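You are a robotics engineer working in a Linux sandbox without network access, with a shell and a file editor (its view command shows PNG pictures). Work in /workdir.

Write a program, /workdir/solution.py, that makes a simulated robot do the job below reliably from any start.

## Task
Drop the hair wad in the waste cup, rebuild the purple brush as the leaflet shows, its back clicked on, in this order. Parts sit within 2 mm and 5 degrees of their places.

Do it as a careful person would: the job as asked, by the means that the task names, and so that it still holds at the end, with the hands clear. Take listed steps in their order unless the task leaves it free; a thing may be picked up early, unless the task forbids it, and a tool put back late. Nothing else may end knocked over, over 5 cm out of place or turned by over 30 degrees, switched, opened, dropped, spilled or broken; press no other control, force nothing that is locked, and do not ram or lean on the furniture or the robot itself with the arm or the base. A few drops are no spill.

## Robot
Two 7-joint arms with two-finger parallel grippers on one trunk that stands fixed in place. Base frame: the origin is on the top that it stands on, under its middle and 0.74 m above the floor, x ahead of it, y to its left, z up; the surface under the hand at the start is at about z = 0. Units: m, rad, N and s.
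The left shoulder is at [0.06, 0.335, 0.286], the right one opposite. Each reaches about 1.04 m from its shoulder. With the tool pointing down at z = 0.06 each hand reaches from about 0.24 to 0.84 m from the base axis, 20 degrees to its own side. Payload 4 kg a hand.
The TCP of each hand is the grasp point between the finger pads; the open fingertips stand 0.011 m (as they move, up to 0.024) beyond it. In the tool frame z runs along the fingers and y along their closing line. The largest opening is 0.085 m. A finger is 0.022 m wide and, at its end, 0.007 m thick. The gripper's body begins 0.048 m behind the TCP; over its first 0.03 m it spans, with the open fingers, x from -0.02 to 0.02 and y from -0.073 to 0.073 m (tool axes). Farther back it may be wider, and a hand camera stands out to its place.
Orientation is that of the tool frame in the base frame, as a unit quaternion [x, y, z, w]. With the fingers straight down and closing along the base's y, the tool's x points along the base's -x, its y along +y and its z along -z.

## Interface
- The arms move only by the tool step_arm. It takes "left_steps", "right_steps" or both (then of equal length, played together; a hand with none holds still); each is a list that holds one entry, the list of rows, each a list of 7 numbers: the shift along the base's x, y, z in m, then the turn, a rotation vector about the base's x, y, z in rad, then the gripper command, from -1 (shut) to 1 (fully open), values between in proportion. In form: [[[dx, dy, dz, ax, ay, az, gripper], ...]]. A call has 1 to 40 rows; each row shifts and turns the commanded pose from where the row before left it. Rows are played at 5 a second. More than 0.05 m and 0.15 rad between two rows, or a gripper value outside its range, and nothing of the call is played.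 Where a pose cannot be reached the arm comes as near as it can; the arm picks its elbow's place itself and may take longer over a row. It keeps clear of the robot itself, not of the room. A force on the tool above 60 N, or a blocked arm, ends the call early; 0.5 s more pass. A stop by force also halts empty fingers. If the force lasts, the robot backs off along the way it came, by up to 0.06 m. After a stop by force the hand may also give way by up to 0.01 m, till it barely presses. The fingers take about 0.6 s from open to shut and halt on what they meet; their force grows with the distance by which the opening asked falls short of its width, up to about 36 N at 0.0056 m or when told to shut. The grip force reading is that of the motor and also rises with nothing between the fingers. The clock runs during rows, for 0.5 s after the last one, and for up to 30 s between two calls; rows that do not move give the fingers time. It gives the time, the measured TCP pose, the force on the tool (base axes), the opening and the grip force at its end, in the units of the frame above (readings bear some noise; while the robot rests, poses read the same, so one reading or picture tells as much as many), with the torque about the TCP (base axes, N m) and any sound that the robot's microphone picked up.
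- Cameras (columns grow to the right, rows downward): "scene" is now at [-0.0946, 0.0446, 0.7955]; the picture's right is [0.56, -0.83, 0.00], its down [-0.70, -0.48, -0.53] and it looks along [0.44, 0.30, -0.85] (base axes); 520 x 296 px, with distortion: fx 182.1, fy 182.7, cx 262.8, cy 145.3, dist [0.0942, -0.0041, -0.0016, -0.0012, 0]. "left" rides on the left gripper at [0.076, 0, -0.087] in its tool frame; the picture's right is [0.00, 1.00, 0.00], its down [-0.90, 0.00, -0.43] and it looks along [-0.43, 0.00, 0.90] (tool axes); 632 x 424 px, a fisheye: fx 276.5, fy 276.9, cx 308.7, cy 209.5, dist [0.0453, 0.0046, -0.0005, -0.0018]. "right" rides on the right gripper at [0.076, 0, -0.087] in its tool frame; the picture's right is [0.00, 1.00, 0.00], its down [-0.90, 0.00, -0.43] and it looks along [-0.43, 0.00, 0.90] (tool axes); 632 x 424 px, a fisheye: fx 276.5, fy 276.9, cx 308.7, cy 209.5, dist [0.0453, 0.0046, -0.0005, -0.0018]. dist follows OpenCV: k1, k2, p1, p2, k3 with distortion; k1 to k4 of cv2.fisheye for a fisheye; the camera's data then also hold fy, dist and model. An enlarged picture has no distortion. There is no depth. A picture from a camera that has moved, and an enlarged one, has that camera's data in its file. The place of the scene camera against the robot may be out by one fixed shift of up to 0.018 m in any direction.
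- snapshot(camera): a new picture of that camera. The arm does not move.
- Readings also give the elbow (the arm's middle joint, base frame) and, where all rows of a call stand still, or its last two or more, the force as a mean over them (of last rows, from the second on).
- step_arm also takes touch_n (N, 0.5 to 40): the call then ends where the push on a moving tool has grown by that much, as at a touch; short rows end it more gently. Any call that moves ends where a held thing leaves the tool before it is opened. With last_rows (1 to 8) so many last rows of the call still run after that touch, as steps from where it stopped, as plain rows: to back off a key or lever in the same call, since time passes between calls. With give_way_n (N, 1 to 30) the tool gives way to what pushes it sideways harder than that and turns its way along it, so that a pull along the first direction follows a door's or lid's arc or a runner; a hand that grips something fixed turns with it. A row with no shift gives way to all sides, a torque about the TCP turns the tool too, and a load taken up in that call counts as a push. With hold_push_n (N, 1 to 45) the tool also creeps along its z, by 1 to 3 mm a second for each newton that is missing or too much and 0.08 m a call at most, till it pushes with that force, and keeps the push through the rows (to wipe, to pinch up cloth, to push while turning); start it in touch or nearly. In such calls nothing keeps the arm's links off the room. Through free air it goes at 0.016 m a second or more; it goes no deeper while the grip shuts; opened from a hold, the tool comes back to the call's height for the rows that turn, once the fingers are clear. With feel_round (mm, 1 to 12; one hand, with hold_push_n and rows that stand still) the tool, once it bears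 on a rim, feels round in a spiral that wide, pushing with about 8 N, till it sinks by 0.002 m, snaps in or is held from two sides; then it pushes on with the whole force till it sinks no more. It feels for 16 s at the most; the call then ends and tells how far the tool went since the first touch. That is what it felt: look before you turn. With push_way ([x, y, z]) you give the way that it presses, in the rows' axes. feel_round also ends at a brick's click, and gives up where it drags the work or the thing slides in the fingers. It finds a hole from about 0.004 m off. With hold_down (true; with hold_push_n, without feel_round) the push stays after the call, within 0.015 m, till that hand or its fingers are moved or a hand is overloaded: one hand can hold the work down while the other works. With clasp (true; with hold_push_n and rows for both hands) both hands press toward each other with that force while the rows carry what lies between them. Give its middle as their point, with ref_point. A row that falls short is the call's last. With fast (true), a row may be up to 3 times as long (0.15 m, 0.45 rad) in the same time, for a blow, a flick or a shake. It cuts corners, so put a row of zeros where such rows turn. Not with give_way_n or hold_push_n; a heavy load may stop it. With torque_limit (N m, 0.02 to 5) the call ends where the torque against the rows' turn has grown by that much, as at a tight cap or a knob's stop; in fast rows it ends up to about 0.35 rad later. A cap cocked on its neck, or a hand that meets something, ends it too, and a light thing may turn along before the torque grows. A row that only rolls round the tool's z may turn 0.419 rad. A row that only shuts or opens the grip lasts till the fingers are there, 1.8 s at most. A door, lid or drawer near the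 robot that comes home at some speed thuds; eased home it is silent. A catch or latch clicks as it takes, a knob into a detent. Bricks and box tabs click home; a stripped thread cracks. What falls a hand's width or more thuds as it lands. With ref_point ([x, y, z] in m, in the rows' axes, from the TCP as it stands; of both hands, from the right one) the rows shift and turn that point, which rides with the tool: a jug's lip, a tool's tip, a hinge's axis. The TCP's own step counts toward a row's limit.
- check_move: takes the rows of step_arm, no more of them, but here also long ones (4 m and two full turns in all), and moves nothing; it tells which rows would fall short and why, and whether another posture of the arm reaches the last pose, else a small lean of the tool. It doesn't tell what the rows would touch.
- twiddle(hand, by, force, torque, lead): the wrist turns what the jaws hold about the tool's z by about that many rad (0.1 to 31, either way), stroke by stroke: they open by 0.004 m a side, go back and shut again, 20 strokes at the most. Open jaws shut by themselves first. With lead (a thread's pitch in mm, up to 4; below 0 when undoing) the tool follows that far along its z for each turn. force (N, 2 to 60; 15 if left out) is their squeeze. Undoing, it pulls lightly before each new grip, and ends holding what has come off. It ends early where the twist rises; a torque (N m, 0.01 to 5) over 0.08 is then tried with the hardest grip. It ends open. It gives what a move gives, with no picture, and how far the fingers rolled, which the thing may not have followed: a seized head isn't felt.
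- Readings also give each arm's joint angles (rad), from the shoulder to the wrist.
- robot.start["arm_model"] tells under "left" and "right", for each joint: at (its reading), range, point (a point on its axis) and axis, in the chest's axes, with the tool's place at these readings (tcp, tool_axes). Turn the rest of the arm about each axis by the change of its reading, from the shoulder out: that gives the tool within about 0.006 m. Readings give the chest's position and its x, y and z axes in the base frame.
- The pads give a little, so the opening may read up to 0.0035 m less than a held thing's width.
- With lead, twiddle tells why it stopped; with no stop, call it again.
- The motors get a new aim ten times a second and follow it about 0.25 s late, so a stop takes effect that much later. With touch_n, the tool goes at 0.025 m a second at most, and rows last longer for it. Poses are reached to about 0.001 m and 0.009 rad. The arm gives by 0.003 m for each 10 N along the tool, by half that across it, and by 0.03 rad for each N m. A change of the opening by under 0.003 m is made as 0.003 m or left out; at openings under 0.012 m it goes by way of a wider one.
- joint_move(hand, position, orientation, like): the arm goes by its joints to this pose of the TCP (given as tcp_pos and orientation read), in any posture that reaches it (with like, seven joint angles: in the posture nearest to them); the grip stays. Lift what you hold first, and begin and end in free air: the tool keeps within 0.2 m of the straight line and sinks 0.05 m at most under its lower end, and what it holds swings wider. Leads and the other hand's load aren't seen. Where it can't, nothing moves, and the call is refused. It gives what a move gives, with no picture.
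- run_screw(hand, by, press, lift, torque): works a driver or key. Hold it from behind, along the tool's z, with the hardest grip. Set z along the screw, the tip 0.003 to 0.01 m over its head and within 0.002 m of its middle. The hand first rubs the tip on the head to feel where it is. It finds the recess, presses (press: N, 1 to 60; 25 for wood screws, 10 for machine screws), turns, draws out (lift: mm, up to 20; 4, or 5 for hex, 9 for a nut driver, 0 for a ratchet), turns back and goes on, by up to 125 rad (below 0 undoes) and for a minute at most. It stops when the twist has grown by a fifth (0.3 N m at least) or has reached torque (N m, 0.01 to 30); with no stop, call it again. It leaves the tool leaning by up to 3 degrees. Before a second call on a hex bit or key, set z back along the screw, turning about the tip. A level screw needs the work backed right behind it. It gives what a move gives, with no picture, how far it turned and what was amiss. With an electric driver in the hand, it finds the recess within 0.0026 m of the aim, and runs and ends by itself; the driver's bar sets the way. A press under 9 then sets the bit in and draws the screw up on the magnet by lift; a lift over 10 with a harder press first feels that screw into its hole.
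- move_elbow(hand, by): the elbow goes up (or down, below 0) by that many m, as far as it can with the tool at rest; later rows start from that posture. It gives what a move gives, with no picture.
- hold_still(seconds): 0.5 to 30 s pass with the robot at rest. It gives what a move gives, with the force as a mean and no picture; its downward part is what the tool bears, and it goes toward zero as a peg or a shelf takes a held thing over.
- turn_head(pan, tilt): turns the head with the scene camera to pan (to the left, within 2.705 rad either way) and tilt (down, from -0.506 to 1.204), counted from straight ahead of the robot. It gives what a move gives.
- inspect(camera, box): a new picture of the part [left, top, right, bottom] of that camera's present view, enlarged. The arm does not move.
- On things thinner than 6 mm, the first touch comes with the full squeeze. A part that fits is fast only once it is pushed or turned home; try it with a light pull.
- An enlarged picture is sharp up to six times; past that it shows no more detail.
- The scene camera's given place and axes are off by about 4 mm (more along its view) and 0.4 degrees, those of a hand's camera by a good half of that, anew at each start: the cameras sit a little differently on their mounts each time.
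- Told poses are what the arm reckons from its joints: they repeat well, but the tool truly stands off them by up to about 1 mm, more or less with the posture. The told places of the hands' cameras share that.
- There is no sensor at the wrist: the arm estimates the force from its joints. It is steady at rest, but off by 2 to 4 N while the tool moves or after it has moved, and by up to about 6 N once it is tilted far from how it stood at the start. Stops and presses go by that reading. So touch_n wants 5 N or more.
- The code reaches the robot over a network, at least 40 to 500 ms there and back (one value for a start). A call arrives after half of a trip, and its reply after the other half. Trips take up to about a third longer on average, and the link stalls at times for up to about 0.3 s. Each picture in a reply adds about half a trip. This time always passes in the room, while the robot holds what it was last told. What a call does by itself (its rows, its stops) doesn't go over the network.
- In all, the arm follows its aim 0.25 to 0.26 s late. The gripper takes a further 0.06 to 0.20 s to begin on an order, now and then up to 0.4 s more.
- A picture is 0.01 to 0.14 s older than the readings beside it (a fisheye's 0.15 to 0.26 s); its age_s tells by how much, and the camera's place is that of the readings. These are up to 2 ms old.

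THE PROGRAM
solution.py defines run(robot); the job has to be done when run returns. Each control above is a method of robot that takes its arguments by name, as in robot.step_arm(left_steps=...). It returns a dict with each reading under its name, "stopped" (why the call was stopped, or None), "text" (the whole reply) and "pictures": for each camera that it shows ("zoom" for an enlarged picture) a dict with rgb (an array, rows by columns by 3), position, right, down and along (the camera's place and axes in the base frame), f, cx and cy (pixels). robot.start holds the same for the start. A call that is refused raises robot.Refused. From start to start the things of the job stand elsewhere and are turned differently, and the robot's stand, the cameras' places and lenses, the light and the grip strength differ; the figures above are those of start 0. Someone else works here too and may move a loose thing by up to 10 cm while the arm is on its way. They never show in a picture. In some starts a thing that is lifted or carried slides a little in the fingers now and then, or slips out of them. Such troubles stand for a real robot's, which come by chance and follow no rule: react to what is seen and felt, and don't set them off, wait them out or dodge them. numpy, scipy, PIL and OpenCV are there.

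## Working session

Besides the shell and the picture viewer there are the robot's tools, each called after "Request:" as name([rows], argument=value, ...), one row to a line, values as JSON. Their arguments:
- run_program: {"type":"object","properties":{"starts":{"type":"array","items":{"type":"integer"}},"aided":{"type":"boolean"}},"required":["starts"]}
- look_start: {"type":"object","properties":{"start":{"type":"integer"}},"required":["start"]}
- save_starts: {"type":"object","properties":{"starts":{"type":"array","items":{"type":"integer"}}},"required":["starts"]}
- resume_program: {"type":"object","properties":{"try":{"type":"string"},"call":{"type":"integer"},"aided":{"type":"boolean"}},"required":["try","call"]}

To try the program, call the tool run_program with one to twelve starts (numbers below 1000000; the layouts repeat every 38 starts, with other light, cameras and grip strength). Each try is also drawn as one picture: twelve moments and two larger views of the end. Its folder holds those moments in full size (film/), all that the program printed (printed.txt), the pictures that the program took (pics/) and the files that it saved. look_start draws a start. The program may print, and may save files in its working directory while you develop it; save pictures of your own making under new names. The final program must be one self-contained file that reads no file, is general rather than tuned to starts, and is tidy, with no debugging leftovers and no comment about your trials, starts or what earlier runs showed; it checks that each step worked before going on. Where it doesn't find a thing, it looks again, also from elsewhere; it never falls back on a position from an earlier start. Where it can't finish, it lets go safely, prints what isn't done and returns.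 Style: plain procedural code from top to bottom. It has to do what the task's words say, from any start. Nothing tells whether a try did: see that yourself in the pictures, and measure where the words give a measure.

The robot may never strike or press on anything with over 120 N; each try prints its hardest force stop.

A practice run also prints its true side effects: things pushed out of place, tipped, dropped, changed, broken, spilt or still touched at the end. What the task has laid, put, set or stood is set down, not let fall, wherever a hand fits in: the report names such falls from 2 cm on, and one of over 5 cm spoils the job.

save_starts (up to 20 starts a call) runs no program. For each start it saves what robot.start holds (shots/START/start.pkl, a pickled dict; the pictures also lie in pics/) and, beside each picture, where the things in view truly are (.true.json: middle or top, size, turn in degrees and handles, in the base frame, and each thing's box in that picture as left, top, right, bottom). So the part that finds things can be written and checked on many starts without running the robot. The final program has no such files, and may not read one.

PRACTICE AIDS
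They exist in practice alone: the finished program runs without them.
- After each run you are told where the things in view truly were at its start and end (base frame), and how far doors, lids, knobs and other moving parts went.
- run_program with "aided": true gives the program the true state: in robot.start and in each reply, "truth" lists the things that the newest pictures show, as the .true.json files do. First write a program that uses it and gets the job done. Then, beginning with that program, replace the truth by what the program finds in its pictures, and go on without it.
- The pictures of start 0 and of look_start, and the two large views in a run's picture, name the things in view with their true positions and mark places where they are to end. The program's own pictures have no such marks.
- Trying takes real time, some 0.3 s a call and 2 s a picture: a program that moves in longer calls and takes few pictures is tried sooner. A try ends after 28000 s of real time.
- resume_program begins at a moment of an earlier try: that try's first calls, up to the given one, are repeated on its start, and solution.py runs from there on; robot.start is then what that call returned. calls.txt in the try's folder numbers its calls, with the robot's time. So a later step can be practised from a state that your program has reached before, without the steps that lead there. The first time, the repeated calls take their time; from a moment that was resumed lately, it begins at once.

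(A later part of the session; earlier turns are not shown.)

```bash
cd /workdir; cat src/d_wad.py src/e_parts.py
```

```text
# ---------------------------------------------------------------- the hair wad

def neck_grasp(hand, brush, offset, lean, opening, flipped):
    """A grasp on the yellow brush's handle, some way along it from the neck."""
    point = at(brush, NECK + [offset, 0.0, 0.00016 * abs(lean) - 0.009])
    tool = gripping((point, reversed_(brush)[1] if flipped else brush[1]), np.zeros(3), lean, 0.02)
    return Grasp(40 * abs(offset) + abs(lean) / 15 + 30 * (0.05 - opening) + flipped, hand, tool, opening, GRIPS["brush"])


def bring_brush(robot, goal, home, leeway):
    """Get the yellow brush to lie within a leeway of a pose, and give its pose as then seen.
    Notes where it was first taken from as its home."""
    for moved in False, True:
        brush = find_brush(robot)
        ends = [[-0.08, 0.0, 0.0], [0.08, 0.0, 0.0]]
        if np.linalg.norm(at(brush, ends) - at(goal, ends), axis=1).max() < leeway:
            return brush
        if not moved:
            ways = product(np.arange(-8, 3) * 0.01, (0, 15, -15), (0.05, 0.036), (False, True))
            _, held = take(robot, "brush", brush, [neck_grasp("left", brush, *way) for way in ways])
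            home[:] = home or [brush]
            there = carrying(held, goal)
            lift(robot, "left", "brush", brush)
            carry(robot, "left", "brush", shifted(there, 0.03 * UP), 0.095)
            set_down(robot, "left", there)
            SEEN["brush"] = goal
    raise Setback("the yellow brush does not lie where it was put")


def wad_on(robot, brush):
    return match(look(robot), "wad", at(brush, WAD_ON_BRUSH), 0.025, [yaw_of(brush[1])], 0.002)[0] > LOOKS["wad"][1]


def pull_wad(robot, brush):
    """The right hand holds the brush down while the left lifts the wad off it."""
    travel(robot, "left", (at(brush, [0.12, 0.02, 0.15]), leaning(0)))
    close_on(robot, neck_grasp("right", brush, 0.0, 25, 0.05, True))
    try:
        tool = gripping(brush, WAD_ON_BRUSH * [1, 1, 0] + 0.014 * UP, 0, 0.049)
        close_on(robot, Grasp(0, "left", tool, 0.085, GRIPS["wad"]))
        go(robot, "left", shifted(tool, 0.07 * UP), step=0.005)
        if not (heard("pop") or holds("right")):
            set_down(robot, "left", tool)
            raise Setback("the brush came along with the wad")
        HELD["left"] = HELD["left"]._replace(tool=shifted(tool, [0.0, -0.07, -0.022]))
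    finally:
        let_go(robot, "right", 0.05)
        rest(robot, "right")


def strip_brush(robot, home):
    """Lay the yellow brush on the free table, where both hands reach it, and pull the wad off."""
    if not heard("pop"):
        brush = bring_brush(robot, (free_spot(robot, "brush") + UP * LOOKS["brush"][0], np.eye(3)), home, 0.03)
        if wad_on(robot, brush):
            pull_wad(robot, brush)


def take_loose_wad(robot):
    """Take the wad across its width or, where it stands on edge, across its thickness."""
    wad, offsets, grasps = locate(robot, "wad"), np.arange(-2, 3) * 0.014, []
    for height, spare in product((0.0, 0.005, 0.01), (0.026, 0.012)):
        cost = 400 * height - 40 * spare
        grasps += grasps_on(wad, 1, grid(offsets, [height]), 0.049 + spare, (0.038, 0.06), 0.004, cost)
        edge = grid(offsets, [0.0]) + [0.0, np.sign(wad[1][2, 1]) * (0.013 + height), 0.0]
        grasps += grasps_on(wad, 2, edge, 0.021 + spare, (0.01, 0.032), 0.004, cost)
    take(robot, "wad", wad, grasps)
    lift(robot, "left", "wad", wad)


def wad_in_cup(robot):
    """Whether something brown shows in the blue cup's mouth."""
    cup = find(robot, "cup")
    picture, mouth = look(robot), block((0.04, 0.04, 0.0), 40)
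    pixels = project(picture, cup[0] + mouth[np.linalg.norm(mouth, axis=1) < 0.04])[None]
    red, _, blue = colours(dict(picture, rgb=cv2.GaussianBlur(picture["rgb"], (0, 0), 1)), pixels)[0].T + 4
    return np.mean(red > 1.1 * blue) > 0.12


def drop_wad(robot):
    carry(robot, "left", "wad", shifted(tcp("left"), 0.01 * UP), 0.0)
    cup = find(robot, "cup", 0.22)
    R = tcp("left")[1]
    tool = np.r_[(cup[0] - R @ HELD["left"].load)[:2], floor(cup[0]) + 0.078], R
    carry(robot, "left", "wad", shifted(tool, 0.03 * UP), 0.12)
    go(robot, "left", tool, step=0.005, touch_n=6)
    let_go(robot, "left", 0.065)


def bin_wad(robot):
    """Get the wad, from the left hand or from wherever it lies, into the cup."""
    if "left" not in HELD:
        if wad_in_cup(robot):
            return
        take_loose_wad(robot)
    drop_wad(robot)
    if not wad_in_cup(robot):
        raise Setback("the wad is not in the cup")


def return_brush(robot, home):
    """Put the yellow brush back, or as near to its home as the other things now allow."""
    if home:
        shifts = sorted(product(np.arange(-3, 4) * 0.01, np.arange(-3, 4) * 0.01, [0.0]), key=np.linalg.norm)
        bring_brush(robot, min((shifted(home[0], by) for by in shifts), key=lambda goal: overlaps("brush", goal)), home, 0.018)


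# ---------------------------------------------------------------- the cushion and the back

def measure(robot, name, guess, doubt, least):
    """A thing's full pose from one enlarged picture, or None where less than a share of its edges fits."""
    picture = look_closely(robot, at(guess, block((0.06, 0.04, 0.008))))
    if "left" in HELD:
        picture["squeezed"] = NOW["left_gripper_width"]
    pose, _, share = fit([picture], name, guess, doubt)
    if share < 0.95 and "left" not in HELD:
        pose, _, share = fit([picture], name, pose, doubt)
    return pose if share > least else None


def lying(robot, name):
    """The pose of a part that lies about, maybe tilted over an edge."""
    pose = measure(robot, name, find(robot, name, 0.17), [0.01, 0.01, 0.02, 0.3, 0.3, 0.1], 0.75) or locate(robot, name)
    underside = at(pose, block(HALF[name]) * [0.9, 0.8, 0] - UP * HALF[name][2])
    hover = np.min(underside[:, 2] - floor(underside))
    SEEN[name] = shifted(pose, -hover * UP) if abs(hover) < 0.004 else pose
    return SEEN[name]


def lay_out(robot, name):
    """Lay a part level on the free table, lengthwise as the frame lies, with whichever hand gets at it."""
    spot = free_spot(robot, name) + UP * HALF[name][2], SEEN["frame"][1]
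    pose, grasps = lying(robot, name), []
    for depth, spare in product((0.0, 0.003), (0.018, 0.009)):
        points = grid(np.arange(-3, 4) * 0.012, [HALF[name][2] - depth])
        grasps += grasps_on(pose, 1, points, 2 * HALF[name][1] + spare, GRIPS[name], 0.002, -200 * depth - 100 * spare)
    rest(robot, "left")
    hand, held = take(robot, name, pose, [grasp._replace(hand=hand) for grasp in grasps for hand in ("left", "right")
                                          if grasp.tool[1][:, 2] @ pose[1][:, 2] < -0.65])
    there = max((carrying(held, end) for end in (spot, reversed_(spot))), key=lambda tool: reachable(hand, tool))
    lift(robot, hand, name, pose)
    carry(robot, hand, name, shifted(there, 0.03 * UP), 0.1)
    set_down(robot, hand, there)
    SEEN[name] = spot


def take_part(robot, name):
    """Get a part into the left hand, held as it is to be put in; gives its pose in the tool frame."""
    height, width = {"cushion": 0.0035, "back": -0.001}[name], 2 * HALF[name][1]
    for _ in range(2):
        pose = lying(robot, name)
        grasp = best_grasp(robot, name, [Grasp(0, "left", gripping(end, height * UP, LEAN, width), width + 0.016, GRIPS[name])
                                         for end in (pose, reversed_(pose))])
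        if grasp is not None and tilt_of(pose[1]) < 5:
            close_on(robot, grasp)
            pose = pose if pose[1][:, 0] @ grasp.tool[1][:, 0] > 0 else reversed_(pose)
            held = relative(tcp("left"), pose)
            lift(robot, "left", name, pose)
            return held
        lay_out(robot, name)
    raise Setback(f"the {name} does not lie so that the left hand can take it")


def in_hand(held):
    """The pose of a thing that has this pose in the left tool's frame."""
    return attached(tcp("left"), held)


def in_reach(tool):
    """A pose of the left tool, raised as far as its wrist needs."""
    while reach("left", tool) < NEAREST + 0.004:
        tool = shifted(tool, 0.005 * UP)
    return tool


def steady(robot, tool):
    """Bring the left tool to a pose as exactly as the arm allows."""
    for _ in range(5):
        go(robot, "left", tool, step=0.01)
        ends = [[-0.04, 0, 0.045], [0.04, 0, 0.045]]
        if np.abs(at(tcp("left"), ends) - at(tool, ends))[:, :2].max() < 0.0006:
            return


def sink(robot, name, tool, rise, slack):
    """Lower what the left hand holds from a height straight to a tool pose; where it is caught more
    than a slack short of that, try again a little to either side. Tells whether it got there."""
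    for x, y in (0, 0), (0, 0), (0, 0.7), (0, -0.7), (1.2, 0), (-1.2, 0), (0, 1.2), (0, -1.2):
        aside = shifted(tool, SEEN["frame"][1] @ [x / 1000, y / 1000, 0])
        steady(robot, shifted(aside, rise * UP))
        go(robot, "left", aside, step=0.002, touch_n=7)
        if not holds("left"):
            raise Setback(f"the {name} slipped out")
        if tcp("left")[0][2] - tool[0][2] < slack:
            return True
    return False


def put_in(robot, name, held, seat):
    """Bring the part in the left hand to its seat on the frame and let go."""
    aside = in_reach(carrying(held, shifted(seat, SEEN["frame"][1] @ [0.0, 0.088, 0.04])))
    for _ in range(2):
        carry(robot, "left", name, aside, 0.105)
        pose = measure(robot, name, in_hand(held), [0.003, 0.001, 0.002, 0.02, 0.05, 0.02], 0.55)
        held = held if pose is None else relative(tcp("left"), pose)
        tool = carrying(held, seat)
        go(robot, "left", in_reach(shifted(tool, 0.03 * UP)))
        if sink(robot, name, shifted(tool, -0.001 * UP), 0.011, 0.003 if name == "cushion" else 0.006):
            SEEN[name] = seat
            return let_go(robot, "left", 2 * HALF[name][1] + 0.012)
    raise Setback(f"the {name} does not go into its place")


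def look_at_frame(robot):
    """An enlarged picture of the frame, between the open fingers."""
    grip(robot, "left", 0.085)
    travel(robot, "left", in_reach(gripping(SEEN["frame"], [0.02, 0.0, 0.04], LEAN, 0.05)), 0.09)
    return look_closely(robot, at(SEEN["frame"], block((0.06, 0.04, 0.008))))


def press(robot, point, force):
    """Press straight down on a point with the edge of the shut fingertips."""
    grip(robot, "left", 0.0)
    tool = gripping((point, SEEN["frame"][1]), [-0.0108, 0.0, 0.0023], LEAN, 0.0)
    travel(robot, "left", shifted(tool, 0.015 * UP), 0.0)
    go(robot, "left", shifted(tool, -0.014 * UP), step=0.001, touch_n=force)
    go(robot, "left", shifted(tool, 0.02 * UP), step=0.01)


def cushion_sits(robot):
    """Whether the cushion sits level in the frame; notes its exact place."""
    seat, picture, corners = SEEN["frame"], look_at_frame(robot), block(HALF["cushion"], 2)
    pose, _, share = fit([picture], "cushion", seat, [0.003, 0.003, 0.003, 0.05, 0.05, 0.03], (0.004, 0.002, 0.001))
    SEEN["cushion"] = fit([picture], "cushion", seat, [0.002, 0.002, 0.0002, 0.001, 0.001, 0.02], (0.002, 0.001))[0]
    return share > 0.55 and np.abs(at(pose, corners) - at(seat, corners)).max() < 0.002


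def follow_board(robot):
    """Where the cushion shows that the board has been pushed, move all that is on the board along."""
    before, corners = SEEN["cushion"], block(HALF["cushion"], 2)
    after, _, share = fit([look_at_frame(robot)], "cushion", before, [0.01, 0.01, 0.0002, 0.001, 0.001, 0.03],
                          (0.02, 0.012, 0.008, 0.004, 0.002, 0.001))
    if share > 0.7 and np.abs(at(after, corners) - at(before, corners)).max() > 0.0007:
        SEEN.update(frame=attached(after, relative(before, SEEN["frame"])), cushion=after)


def fit_cushion(robot):
    put_in(robot, "cushion", take_part(robot, "cushion"), SEEN["frame"])
    if not cushion_sits(robot):
        press(robot, at(SEEN["frame"], [0.0, 0.0, 0.008]), 12)
        if not cushion_sits(robot):
            del SEEN["cushion"]
            raise Setback("the cushion does not sit in the frame")


def fit_back(robot):
    follow_board(robot)
    seat = shifted(SEEN["frame"], HALF["back"][2] * UP)
    held = take_part(robot, "back")
    SOUNDS.clear()
    put_in(robot, "back", held, seat)
    for x in 0.0, 0.03, -0.03:
        press(robot, at(seat, [x, 0.0, HALF["back"][2]]), 35)
        if heard("snap", "click"):
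            return
    if np.linalg.norm(lying(robot, "back")[0] - seat[0]) > 0.002:
        raise Setback("the back did not click on")
```

```bash
cd /workdir; cat src/f_rows.py src/g_main.py src/dev.py src/xdrop.py src/xa.py src/xb.py src/xc.py tools/build.sh tools/rl.sh
```

```text
# ---------------------------------------------------------------- the pin rows

def slot(index):
    """The pose of the middle of a row that sits in a slot; the first slot is the nearest to the robot."""
    return shifted(SEEN["cushion"], SEEN["cushion"][1] @ [0.0, 0.0043 * (4.5 - index), -0.0075])


def slot_cover(robot):
    """For each slot how much of its length shows grey. Seen from the side, a row that stands too high
    shows its pins there, and so covers it only in part."""
    grip(robot, "left", 0.012)
    travel(robot, "left", in_reach(gripping(SEEN["frame"], [-0.02, 0.07, 0.05], LEAN, 0.0)), 0.11)
    picture = look_closely(robot, at(SEEN["frame"], block((0.06, 0.04, 0.008))))
    grey = greyness(sampled(picture, slot(0), np.linspace(-0.037, 0.037, 149), -0.0043 * np.arange(10)))
    return np.mean(grey > 0.5, axis=0)


def take_spine(robot, row):
    """Grip a row by its spine, as it is to be put in; gives its pose in the tool frame."""
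    tool = gripping(row, [0.0, 0.0, 0.0105], LEAN, 0.004)
    close_on(robot, Grasp(0, "left", tool, 0.02, GRIPS["row"]))
    reached = within(row, tcp("left")[0] + row[0] - tool[0]) * [1, 0, 1]
    return relative(shifted(tool, row[1] @ reached), row)


def take_row(robot, index):
    """Take the row out of a holder; gives its pose in the tool frame."""
    STOCK.discard(index)
    TRAIL[:] = holder(index)[0]
    grip(robot, "left", 0.02)
    travel(robot, "left", in_reach(gripping(holder(index), [0.005, 0.0, 0.045], LEAN, 0.004)), 0.09)
    row = spine_at(look(robot), holder(index))
    if row is None:
        raise Setback("a pin row is not in its holder")
    held = take_spine(robot, row)
    go(robot, "left", shifted(carrying(held, row), 0.025 * UP), step=0.01)
    return held


def find_row(robot):
    """The pose of a row that has fallen: looked for where it last was, then all along the board."""
    known = [(at(holder(index), block((0.041, 0.002, 0.009), 2) + 0.0065 * UP), UP) for index in STOCK]
    known.append((at(SEEN["frame"], block((0.049, 0.029, 0.004), 2) + 0.004 * UP), SEEN["frame"][1][:, 0]))
    places = [at(SEEN["frame"], [x, y, 0.0]) for x, y in product(np.arange(0.05, -0.55, -0.11), (0.0, -0.12))]
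    for place in sorted([TRAIL.copy(), *places], key=lambda place: np.linalg.norm(place - TRAIL)):
        near = np.r_[place[:2], 0.025]
        pictures = views_round(robot, near, lambda robot: look_closely(robot, near + block((0.07, 0.07, 0.0))))
        row = loose_row(pictures, near, known)
        if row is not None:
            TRAIL[:] = row[0]
            return row
    raise Setback("not found: a pin row")


def row_grasps(row):
    """Grasps on a fallen row: by the outer pins, which needs room beneath them, by the spine's ends, and by the faces."""
    return (grasps_on(row, 0, grid([0.0], (0.009, 0.0, -0.011)), 0.085, (0.073, 0.084), 0.005)
            + grasps_on(row, 0, grid([0.0], [0.014]), 0.085, SPINE, 0.009, 0.5)
            + grasps_on(row, 1, grid(np.arange(-2, 3) * 0.016, (-0.013, 0.014)), 0.016, (0.0006, 0.0055), 0.005))


def rate_drag(row, touch, change, boxes):
    """What speaks against dragging a row by a shift and a turn about the touching tool: what row and
    fingers meet on the way, and how little room and reach there is at the end to grip the spine."""
    way = [(touch[0] + t * change[:3], turn(t * change[3:]) @ touch[1]) for t in np.linspace(0, 1, 7)]
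    rows = [attached(tool, relative(touch, row)) for tool in way]
    rubbing = gap(np.array([at(pose, block(HALF["row"], 15) * [1, 0, 1]) for pose in rows]), boxes)
    blocked = gap(np.array([at(backed(tool, 0.014), hand_points(0.0)) for tool in way]), boxes).min() < 0
    spine = at(rows[-1], [0.0, 0.0, 0.014]), yawed(yaw_of(rows[-1][1]) + 90)
    tools = [gripping(spine, [x, 0.0, 0.008], 0, 0.085) for x in (-0.007, 0.0, 0.007)]
    room = gap(np.array([at(tool, hand_points(0.085)) for tool in tools]), boxes).max()
    return (10 * blocked + 10 * np.linalg.norm(change[:3]) + abs(change[5]) - 1500 * np.minimum(rubbing, 0).mean()
            + 300 * max(0.0, 0.006 - room) + 50 * max(0.0, 0.21 - reach("left", tools[1])))


def drag_row(robot, row):
    """Drag a row that can't be gripped where it lies, under the shut fingertips, to where it can."""
    points = grid(np.arange(-2, 3) * 0.015, (-0.008, 0.008))
    touches = [touch for axis in (0, 2) for touch in grasps_on(row, axis, points, 0.0, (0.0, 0.0), 0.016)]
    touch, boxes = best_grasp(robot, "row", touches), obstacles("row")
    if touch is None:
        raise Setback("no room to touch a fallen pin row")
    changes = [np.r_[far * yawed(yaw_of(row[1]) + way)[:, 0], 0, 0, spin] for far, way, spin in product(
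        (0.018, 0.03, 0.05, 0.09), range(0, 360, 30), (0.0, -0.3, 0.3, -0.7, 0.7))]
    change = min(changes, key=lambda change: rate_drag(row, touch.tool, change, boxes))
    MISSED.append(touch.tool)
    grip(robot, "left", 0.0)
    travel(robot, "left", backed(touch.tool, 0.04))
    go(robot, "left", touch.tool, step=0.003, touch_n=6)
    play(robot, "left", [np.zeros(6)] * 3 + [change / 20] * 20, hold_push_n=3)
    TRAIL[:] = row[0] + change[:3]
    let_go(robot, "left", 0.0)
    follow_board(robot)


def lying_flat(held, spot):
    """The left tool's pose that lays a held row on the table at a spot, as flat as may be, its spine to the left."""
    options = []
    for lean, yaw in product((0.0, -0.25, -0.5, 0.25, 0.5), range(0, 360, 10)):
        R = turn([lean, 0, 0]) @ leaning(0) @ yawed(yaw)
        points = np.r_[at(held, block(HALF["row"], 2)), hand_points(NOW["left_gripper_width"])] @ R.T
        tool = np.r_[(spot - R @ held[0])[:2], -points[:, 2].min()], R
        if reachable("left", tool):
            options.append((0.4 * abs(lean) - (R @ held[1])[1, 2], tool))
    return min(options, key=lambda option: option[0])[1]


def hand_over(robot, row):
    """The right hand centres a flat row by its pins, lifts it by its spine's ends and offers it to the left hand."""
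    spot = row[0] * [1, 1, 0]
    heading = yawed(np.degrees(np.arctan2(-row[1][0, 2], row[1][1, 2])))
    flat = spot + 0.0015 * UP, heading @ turn([-np.pi / 2, 0, 0])
    offered = spot + 0.1 * UP, turn([-np.pi / 4, 0, 0])
    travel(robot, "left", backed(gripping(offered, np.zeros(3), LEAN, 0.004), 0.2))
    at_pins, at_spine = [gripping((spot, heading @ yawed(-90)), [x, 0.0, -0.004], 0, 0.085) for x in (0.004, -0.009)]
    grip(robot, "right", 0.085)
    travel(robot, "right", backed(at_pins, 0.04))
    go(robot, "right", at_pins, step=0.005, touch_n=7)
    grip(robot, "right", 0.0765)
    grip(robot, "right", 0.085)
    close_on(robot, Grasp(0, "right", at_spine, 0.085, SPINE, 0.006))
    holding = relative(tcp("right"), flat)
    carry(robot, "right", "row", carrying(holding, offered), 0.07)
    held = take_spine(robot, offered)
    HELD["left"] = HELD["left"]._replace(tool=lying_flat(held, spot))
    let_go(robot, "right", 0.085)
    rest(robot, "right")
    return held


def fetch_row(robot, index):
    """Get a fallen row into the left hand, held as it is to be put in; gives its pose in the tool frame."""
    spot = free_spot(robot, "row")
    for _ in range(4):
        row = find_row(robot)
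        if np.linalg.norm(row[0] - holder(index)[0]) < 0.005 and tilt_of(row[1]) < 15:
            return take_row(robot, index)
        if np.linalg.norm(row[0] - spot) < 0.06 and abs(row[1][2, 1]) > 0.98 and row[1][1, 2] > 0.87:
            return hand_over(robot, row)
        grasp = best_grasp(robot, "row", row_grasps(row))
        if grasp is None:
            drag_row(robot, row)
            continue
        _, held = take(robot, "row", row, [grasp._replace(cost=0.0)])
        there = lying_flat(held, spot)
        lift(robot, "left", "row", row)
        carry(robot, "left", "row", shifted(there, 0.03 * UP), 0.115)
        set_down(robot, "left", there)
    raise Setback("a fallen pin row does not lie so that the hands can take it")


def measure_row(robot, held):
    """The pose of the held row in the tool frame, as the camera shows it."""
    picture = look_closely(robot, at(in_hand(held), [[0.05, 0.0, -0.0155], [-0.055, 0.0, 0.0155]]))
    pose, scores = fit_ends(picture, in_hand(held))
    return relative(tcp("left"), pose) if np.all(scores > [0.4, 0.15, 0.25]) else held


def put_row(robot, held, seat):
    """Thread the held row's pins into a slot and let it slide home."""
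    for _ in range(2):
        carry(robot, "left", "row", carrying(held, shifted(seat, seat[1] @ [0.0, -0.0018, 0.04])), 0.105)
        held = measure_row(robot, held)
        if sink(robot, "row", shifted(carrying(held, seat), 0.01 * UP), 0.021, 0.005):
            return let_go(robot, "left", 0.012)
    raise Setback("a pin row does not go into its slot")


def fit_row(robot, index, cover):
    """Bring the row of a holder, from wherever it is by now, into the first empty slot."""
    if index not in STOCK:
        follow_board(robot)
        cover[:] = slot_cover(robot)
    if np.sum(cover > 0.8) <= index:
        seat = slot(np.argmin(cover > 0.8))
        put_row(robot, take_row(robot, index) if index in STOCK else fetch_row(robot, index), seat)
        cover[:] = slot_cover(robot)
        if np.sum(cover > 0.8) <= index:
            press(robot, at(seat, 0.0155 * UP), 12)
            raise Setback("a pin row did not slide home")


# ---------------------------------------------------------------- the job

def get_ready(robot):
    unfold(robot, "right", (REST["right"], leaning(0)))
    unfold(robot, "left", (np.array([0.335, 0.47, 0.25]), leaning(0)))
    survey(robot, ["frame", "brush", "cup", "cushion", "back"])
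    calibrate(robot)


def clear_hands(robot):
    rest(robot, "right")
    rest(robot, "left")


def persist(robot, step, *arguments):
    """Try a step up to eight times; tells whether it worked."""
    MISSED.clear()
    for _ in range(8):
        try:
            step(robot, *arguments)
            return True
        except (Setback, robot.Refused) as setback:
            print(f"{step.__name__}: {setback}")
            put_back(robot)
    return False


def work(robot, steps):
    """Do steps in their order for as long as they succeed; gives those that are left."""
    while steps and persist(robot, *steps[0][1:]):
        steps = steps[1:]
    return steps


def run(robot):
    NOW.update(robot.start)
    home, cover = [], np.zeros(10)
    cleaning = [("finding the things", get_ready),
                ("taking the hair wad off the yellow brush", strip_brush, home),
                ("dropping the hair wad in the cup", bin_wad)]
    rebuilding = [("measuring the purple frame", calibrate),
                  ("fitting the cushion", fit_cushion),
                  *[(f"fitting pin row {index + 1}", fit_row, index, cover) for index in range(10)],
                  ("clicking the back on", fit_back)]
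    undone = work(robot, cleaning)
    untidy = work(robot, [("putting the yellow brush back", return_brush, home)])
    undone = undone + rebuilding if undone else work(robot, rebuilding)
    untidy += work(robot, [("taking the hands away", clear_hands)])
    print("Not done: " + ", ".join(step[0] for step in undone + untidy) if undone or untidy else "Done.")

# ======== dev hooks
import json, sys, time, pickle
def _f(p): return None if p is None else '[%.1f %.1f %.1f] y%.1f t%.1f'%(*(p[0]*1000),yaw_of(p[1]),tilt_of(p[1]))
TRUE={}; WALL={}; PICS=[]
def T(name):
    key={'cushion':'cushion','back':'brush back','brush':'hairbrush','wad':'wad','cup':'cup','frame':'handle','row':'pin row'}[name]
    return [([round(1000*c) for c in t.get('centre',[])],t.get('yaw'),t.get('tilt')) for k,v in TRUE.items() if key in k for t in v]
def near_row(p): return min(T('row'),key=lambda t:np.linalg.norm(np.array(t[0])-1000*p)) if T('row') else None
def odd_rows(): return [t for t in T('row') if t[2]>3 or abs(t[0][2]-27)>1 and abs(t[0][2]-32)>1]
class Spy:
    def __init__(s,r): s.r=r; s.start=r.start; s.Refused=r.Refused; s.n=0; s.q=None
    def __getattr__(s,k):
        f=getattr(s.r,k)
        def g(**a):
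            t0=time.time(); r=f(**a); s.n+=1; WALL[k]=WALL.get(k,0)+time.time()-t0
            if r.get('pictures'):
                d={}
                for t in r.get('truth',[]): d.setdefault(t['name'],[]).append(t)
                for n,v in d.items():
                    if n!="pin row" and n in TRUE and "centre" in v[0] and "centre" in TRUE[n][0] and np.abs(np.array(v[0]["centre"])-TRUE[n][0]["centre"]).max()>0.0015: log("   moved #%d"%s.n,n,TRUE[n][0]['centre'],v[0]['centre'],v[0].get('yaw'),v[0].get('tilt'))
                TRUE.update(d)
            if r.get('heard'): log('  #%d heard'%s.n,r['heard'])
            if r.get('stopped') and 'force on the tool changed' not in r['stopped']: log('  #%d stop'%s.n,r['stopped'][:60],r['left_tcp_pos'],r['left_gripper_width'],r['right_tcp_pos'][2])
            if k=='move_elbow' and abs(r[a['hand']+'_joint angles'][2])>1: log('  #%d elbow'%s.n,a['hand'],r[a['hand']+'_joint angles'])
            if k=='step_arm': s.h=(getattr(s,'h',[])+[(s.n,r['left_tcp_pos'][2],r['left_gripper_width'],r['right_tcp_pos'][2],r['right_gripper_width'],bool(r['stopped']))])[-5:]
            s.q=r.get('left_joint angles',getattr(s,'q',None)) if k!='check_move' else s.q
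            if k=='check_move':
                if 'every row' not in r['text']: log('  #%d check'%s.n,r['text'][:200].replace('\n',' | '))
                return r
            for l in r['text'].split('\n'):
                if 'short' in l.lower() or 'leant' in l.lower(): log('  #%d !!'%s.n,l[:150])
            return r
        return g
LOG=open('log.txt','w')
def log(*a): LOG.write(' '.join(str(x) for x in a)+'\n'); LOG.flush()
def wrap(name,show):
    f=globals()[name]
    def g(*a,**k):
        try: r=f(*a,**k)
        except Setback as e:
            log('#%d SETBACK in'%SPY.n,name,e,SPY.h[:3] if name=='close_on' else ''); raise
        t=show(a,r)
        if t is not None: log('#%d t%.0f'%(SPY.n,NOW['clock']),name,t)
        return r
    g.__name__=name
    globals()[name]=g
LAST=[0]
def _m(a,r):
    LAST[0]=r[0]
wrap('match',_m)
def _keep(a,r):
    pickle.dump(dict({k:v for k,v in r.items() if k!='maps'},mount=MOUNT.copy(),truth=dict(TRUE),seen=dict(SEEN),stock=set(STOCK),tool=tcp('left'),width=NOW['left_gripper_width'],rgb=cv2.imencode('.png',r['rgb'])[1]),open('p%03d.pkl'%SPY.n,'wb'))
wrap('look',_keep); wrap('look_closely',_keep)
wrap('search',lambda a,r:'%s %s s%.2f T%s'%(a[1],_f(r),LAST[0],T(a[1])[:1] if a[1]!='row' else ''))
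wrap('fit',lambda a,r:'%s %s share %.2f %s T%s'%(a[1],_f(r[0]),r[2],np.round(r[1]*1000,1) if len(a[0])>1 else 'guess '+_f(a[2]),T(a[1])[:1]))
def _e(a,r):
    c=r[0][0]
    return 'd%s r%s s%s c%s t%.1f T%s'%(np.round(within(a[1],r[0][0])*1000,1),np.round(np.degrees(turn_between(a[1][1],r[0][1])@a[1][1]),1),np.round(r[1],2),np.round(c*1000,1),tilt_of(r[0][1]),near_row(c))
wrap('fit_ends',_e)
wrap('close_on',lambda a,r:'%s %s w%s cost %.1f q%s'%(a[1].hand,_f(tcp(a[1].hand)),NOW[a[1].hand+'_gripper_width'],a[1].cost,np.round(NOW[a[1].hand+'_joint angles'][:3],1)))
wrap('best_grasp',lambda a,r:'%s of %d: %s'%(a[1],len(a[2]),r and (r.hand,round(float(r.cost),1),_f(r.tool),r.widths[0])))
wrap('loose_row',lambda a,r:'%s near %s T%s'%(r and '%s x%s z%s'%(np.round(r[0]*1000),np.round(r[1][:,0],2),np.round(r[1][:,2],2)),np.round(a[1][:2],2),odd_rows()))
wrap('find_brush',lambda a,r:'%s T%s'%(_f(r),T('brush')[:1])); wrap('locate',lambda a,r:'%s %s T%s'%(a[1],_f(r),T(a[1])[:1]))
wrap('hand_over',lambda a,r:'ok'); wrap('drag_row',lambda a,r:np.round(TRAIL-a[1][0],3))
wrap('set_down',lambda a,r:'%s %s'%(a[1],_f(a[2])))
wrap('free_spot',lambda a,r:np.round(r,3))
wrap('wad_on',lambda a,r:'%s %.2f'%(r,LAST[0]))
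wrap('wad_in_cup',lambda a,r:'%s T%s'%(r,T('wad')))
wrap('lying',lambda a,r:_f(r))
wrap('spine_at',lambda a,r:'%s T%s'%(_f(r),near_row(a[1][0])))
wrap('slot_cover',lambda a,r:' '.join('%.0f'%(100*x) for x in r)+' '+str(odd_rows()))
for _n in 'get_ready strip_brush bin_wad follow_board return_brush fit_cushion fit_row fit_back put_back lay_out sink cushion_sits'.split(): wrap(_n,lambda a,r:str(r))
_run=run
def run(robot):
    global SPY
    SPY=Spy(robot)
    try: _run(SPY)
    finally: log('wall',{k:round(v) for k,v in WALL.items()},'cpu',round(time.process_time())); pickle.dump((SEEN,MOUNT,STOCK),open('state.pkl','wb'))

# ======== dev: injected drops
PLAN={}; COUNT={}
_carry=carry
def carry(robot,hand,name,pose,height):
    far=np.linalg.norm((pose[0]-tcp(hand)[0])[:2])>0.08
    COUNT[name]=COUNT.get(name,0)+far
    t=PLAN.get((name,COUNT[name])) if far else None
    if t is None: return _carry(robot,hand,name,pose,height)
    inject(robot,hand,name,rows_along(path(hand,route(hand,pose,height),0.04)),t)
def inject(robot,hand,name,rows,t):
    SEEN.pop(name,None)
    n=int(t*len(rows)); rows=(rows+[np.zeros(6)]*3)[:n+3]; w=min(1.0,2*(NOW[hand+'_gripper_width']+0.025)/0.085-1)
    NOW.update(robot.step_arm(**{hand+'_steps':[[[float(v) for v in r]+[-1.0 if i<n else w] for i,r in enumerate(rows[-40:])]]}))
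    TRAIL[:]=tcp(hand)[0]
    log('#%d t0 INJECT'%SPY.n,name,round(t,2),_f(tcp(hand)))
    raise Setback('injected drop')
_travel=travel
def travel(robot,hand,pose,height=0.13):
    if hand in HELD and HELD[hand].widths[1] in (0.058,0.06,0.032) and np.linalg.norm((pose[0]-tcp(hand)[0])[:2])>0.15:
        COUNT['w']=COUNT.get('w',0)+1
        if ('w',COUNT['w']) in PLAN: inject(robot,hand,'wad',rows_along(path(hand,route(hand,pose,height),0.04)),PLAN['w',COUNT['w']])
    return _travel(robot,hand,pose,height)
def seed(robot): return np.random.default_rng(int(robot.start['pictures']['left']['rgb'].sum()))
def run(robot):
    NOW.update(robot.start); home=[]; r=seed(robot)
    PLAN['w',1]=r.uniform(0.1,0.95)
    k=r.integers(1,3); PLAN['brush',k]=r.uniform(0.15,0.9)
    log(PLAN)
    ok=persist(robot,get_ready) and persist(robot,strip_brush,home) and persist(robot,bin_wad) and persist(robot,return_brush,home) and persist(robot,calibrate)
    persist(robot,clear_hands); print('ok',ok)
def run(robot):
    NOW.update(robot.start); cover=np.zeros(10); r=seed(robot)
    PLAN['cushion',1]=r.uniform(0.1,0.95)
    PLAN['back',1]=r.uniform(0.1,0.95)
    log(PLAN)
    ok=persist(robot,get_ready) and persist(robot,fit_cushion)
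    for index in range(2):
        if not ok: break
        PLAN['row',COUNT.get('row',0)+1]=r.uniform(0.2,1.0)
        k=r.integers(1,10)
        if index==1: HOLD[1],HOLD[k]=HOLD[k],HOLD[1]; log('holder',k)
        ok=persist(robot,fit_row,index,cover)
    ok2='cushion' in SEEN and persist(robot,fit_back)
    persist(robot,clear_hands); print('ok',ok,ok2)
HOLD=list(range(10)); _holder=holder
def holder(index): return _holder(HOLD[index])
def run(robot):
    NOW.update(robot.start); cover=np.zeros(10); r=seed(robot)
    ok=persist(robot,get_ready) and persist(robot,fit_cushion)
    res=[]
    for index in range(3):
        if not ok: break
        PLAN['row',COUNT.get('row',0)+1]=r.uniform(0.2,1.0)
        k=r.integers(index,10)
        if index>=1: HOLD[index],HOLD[k]=HOLD[k],HOLD[index]; log('holder',k)
        ok=persist(robot,fit_row,index,cover); res.append(ok)
    persist(robot,clear_hands); print('ok',res)
HOLD=list(range(10)); _holder=holder
def holder(index): return _holder(HOLD[index])
#!/bin/bash
# usage: build.sh last-file... ; always starts with the base files
cd /workdir/src; cat a_base.py b_see.py b2_comb.py c_plan.py d_wad.py e_parts.py f_rows.py "$@" > ../solution.py; python3 -m py_compile ../solution.py; python3 ../tools/names.py
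#!/bin/bash
# rl.sh run start [lines] : row recovery log
sed -n '/INJECT\|left the tool/,$p' /workdir/runs/$1_start$2/log.txt | grep -v "put_back\|fit \|slot_cover\|free_spot\|follow_board\|SETBACK in fit_row\|set_down\|spine_at\|best_grasp row of 1:\|: None$\|^wall\|sink True" | cut -c1-${W:-190} | head -${3:-40}
```

```bash
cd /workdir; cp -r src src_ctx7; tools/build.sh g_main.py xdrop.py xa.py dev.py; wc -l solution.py
```

```text
1618 solution.py
```

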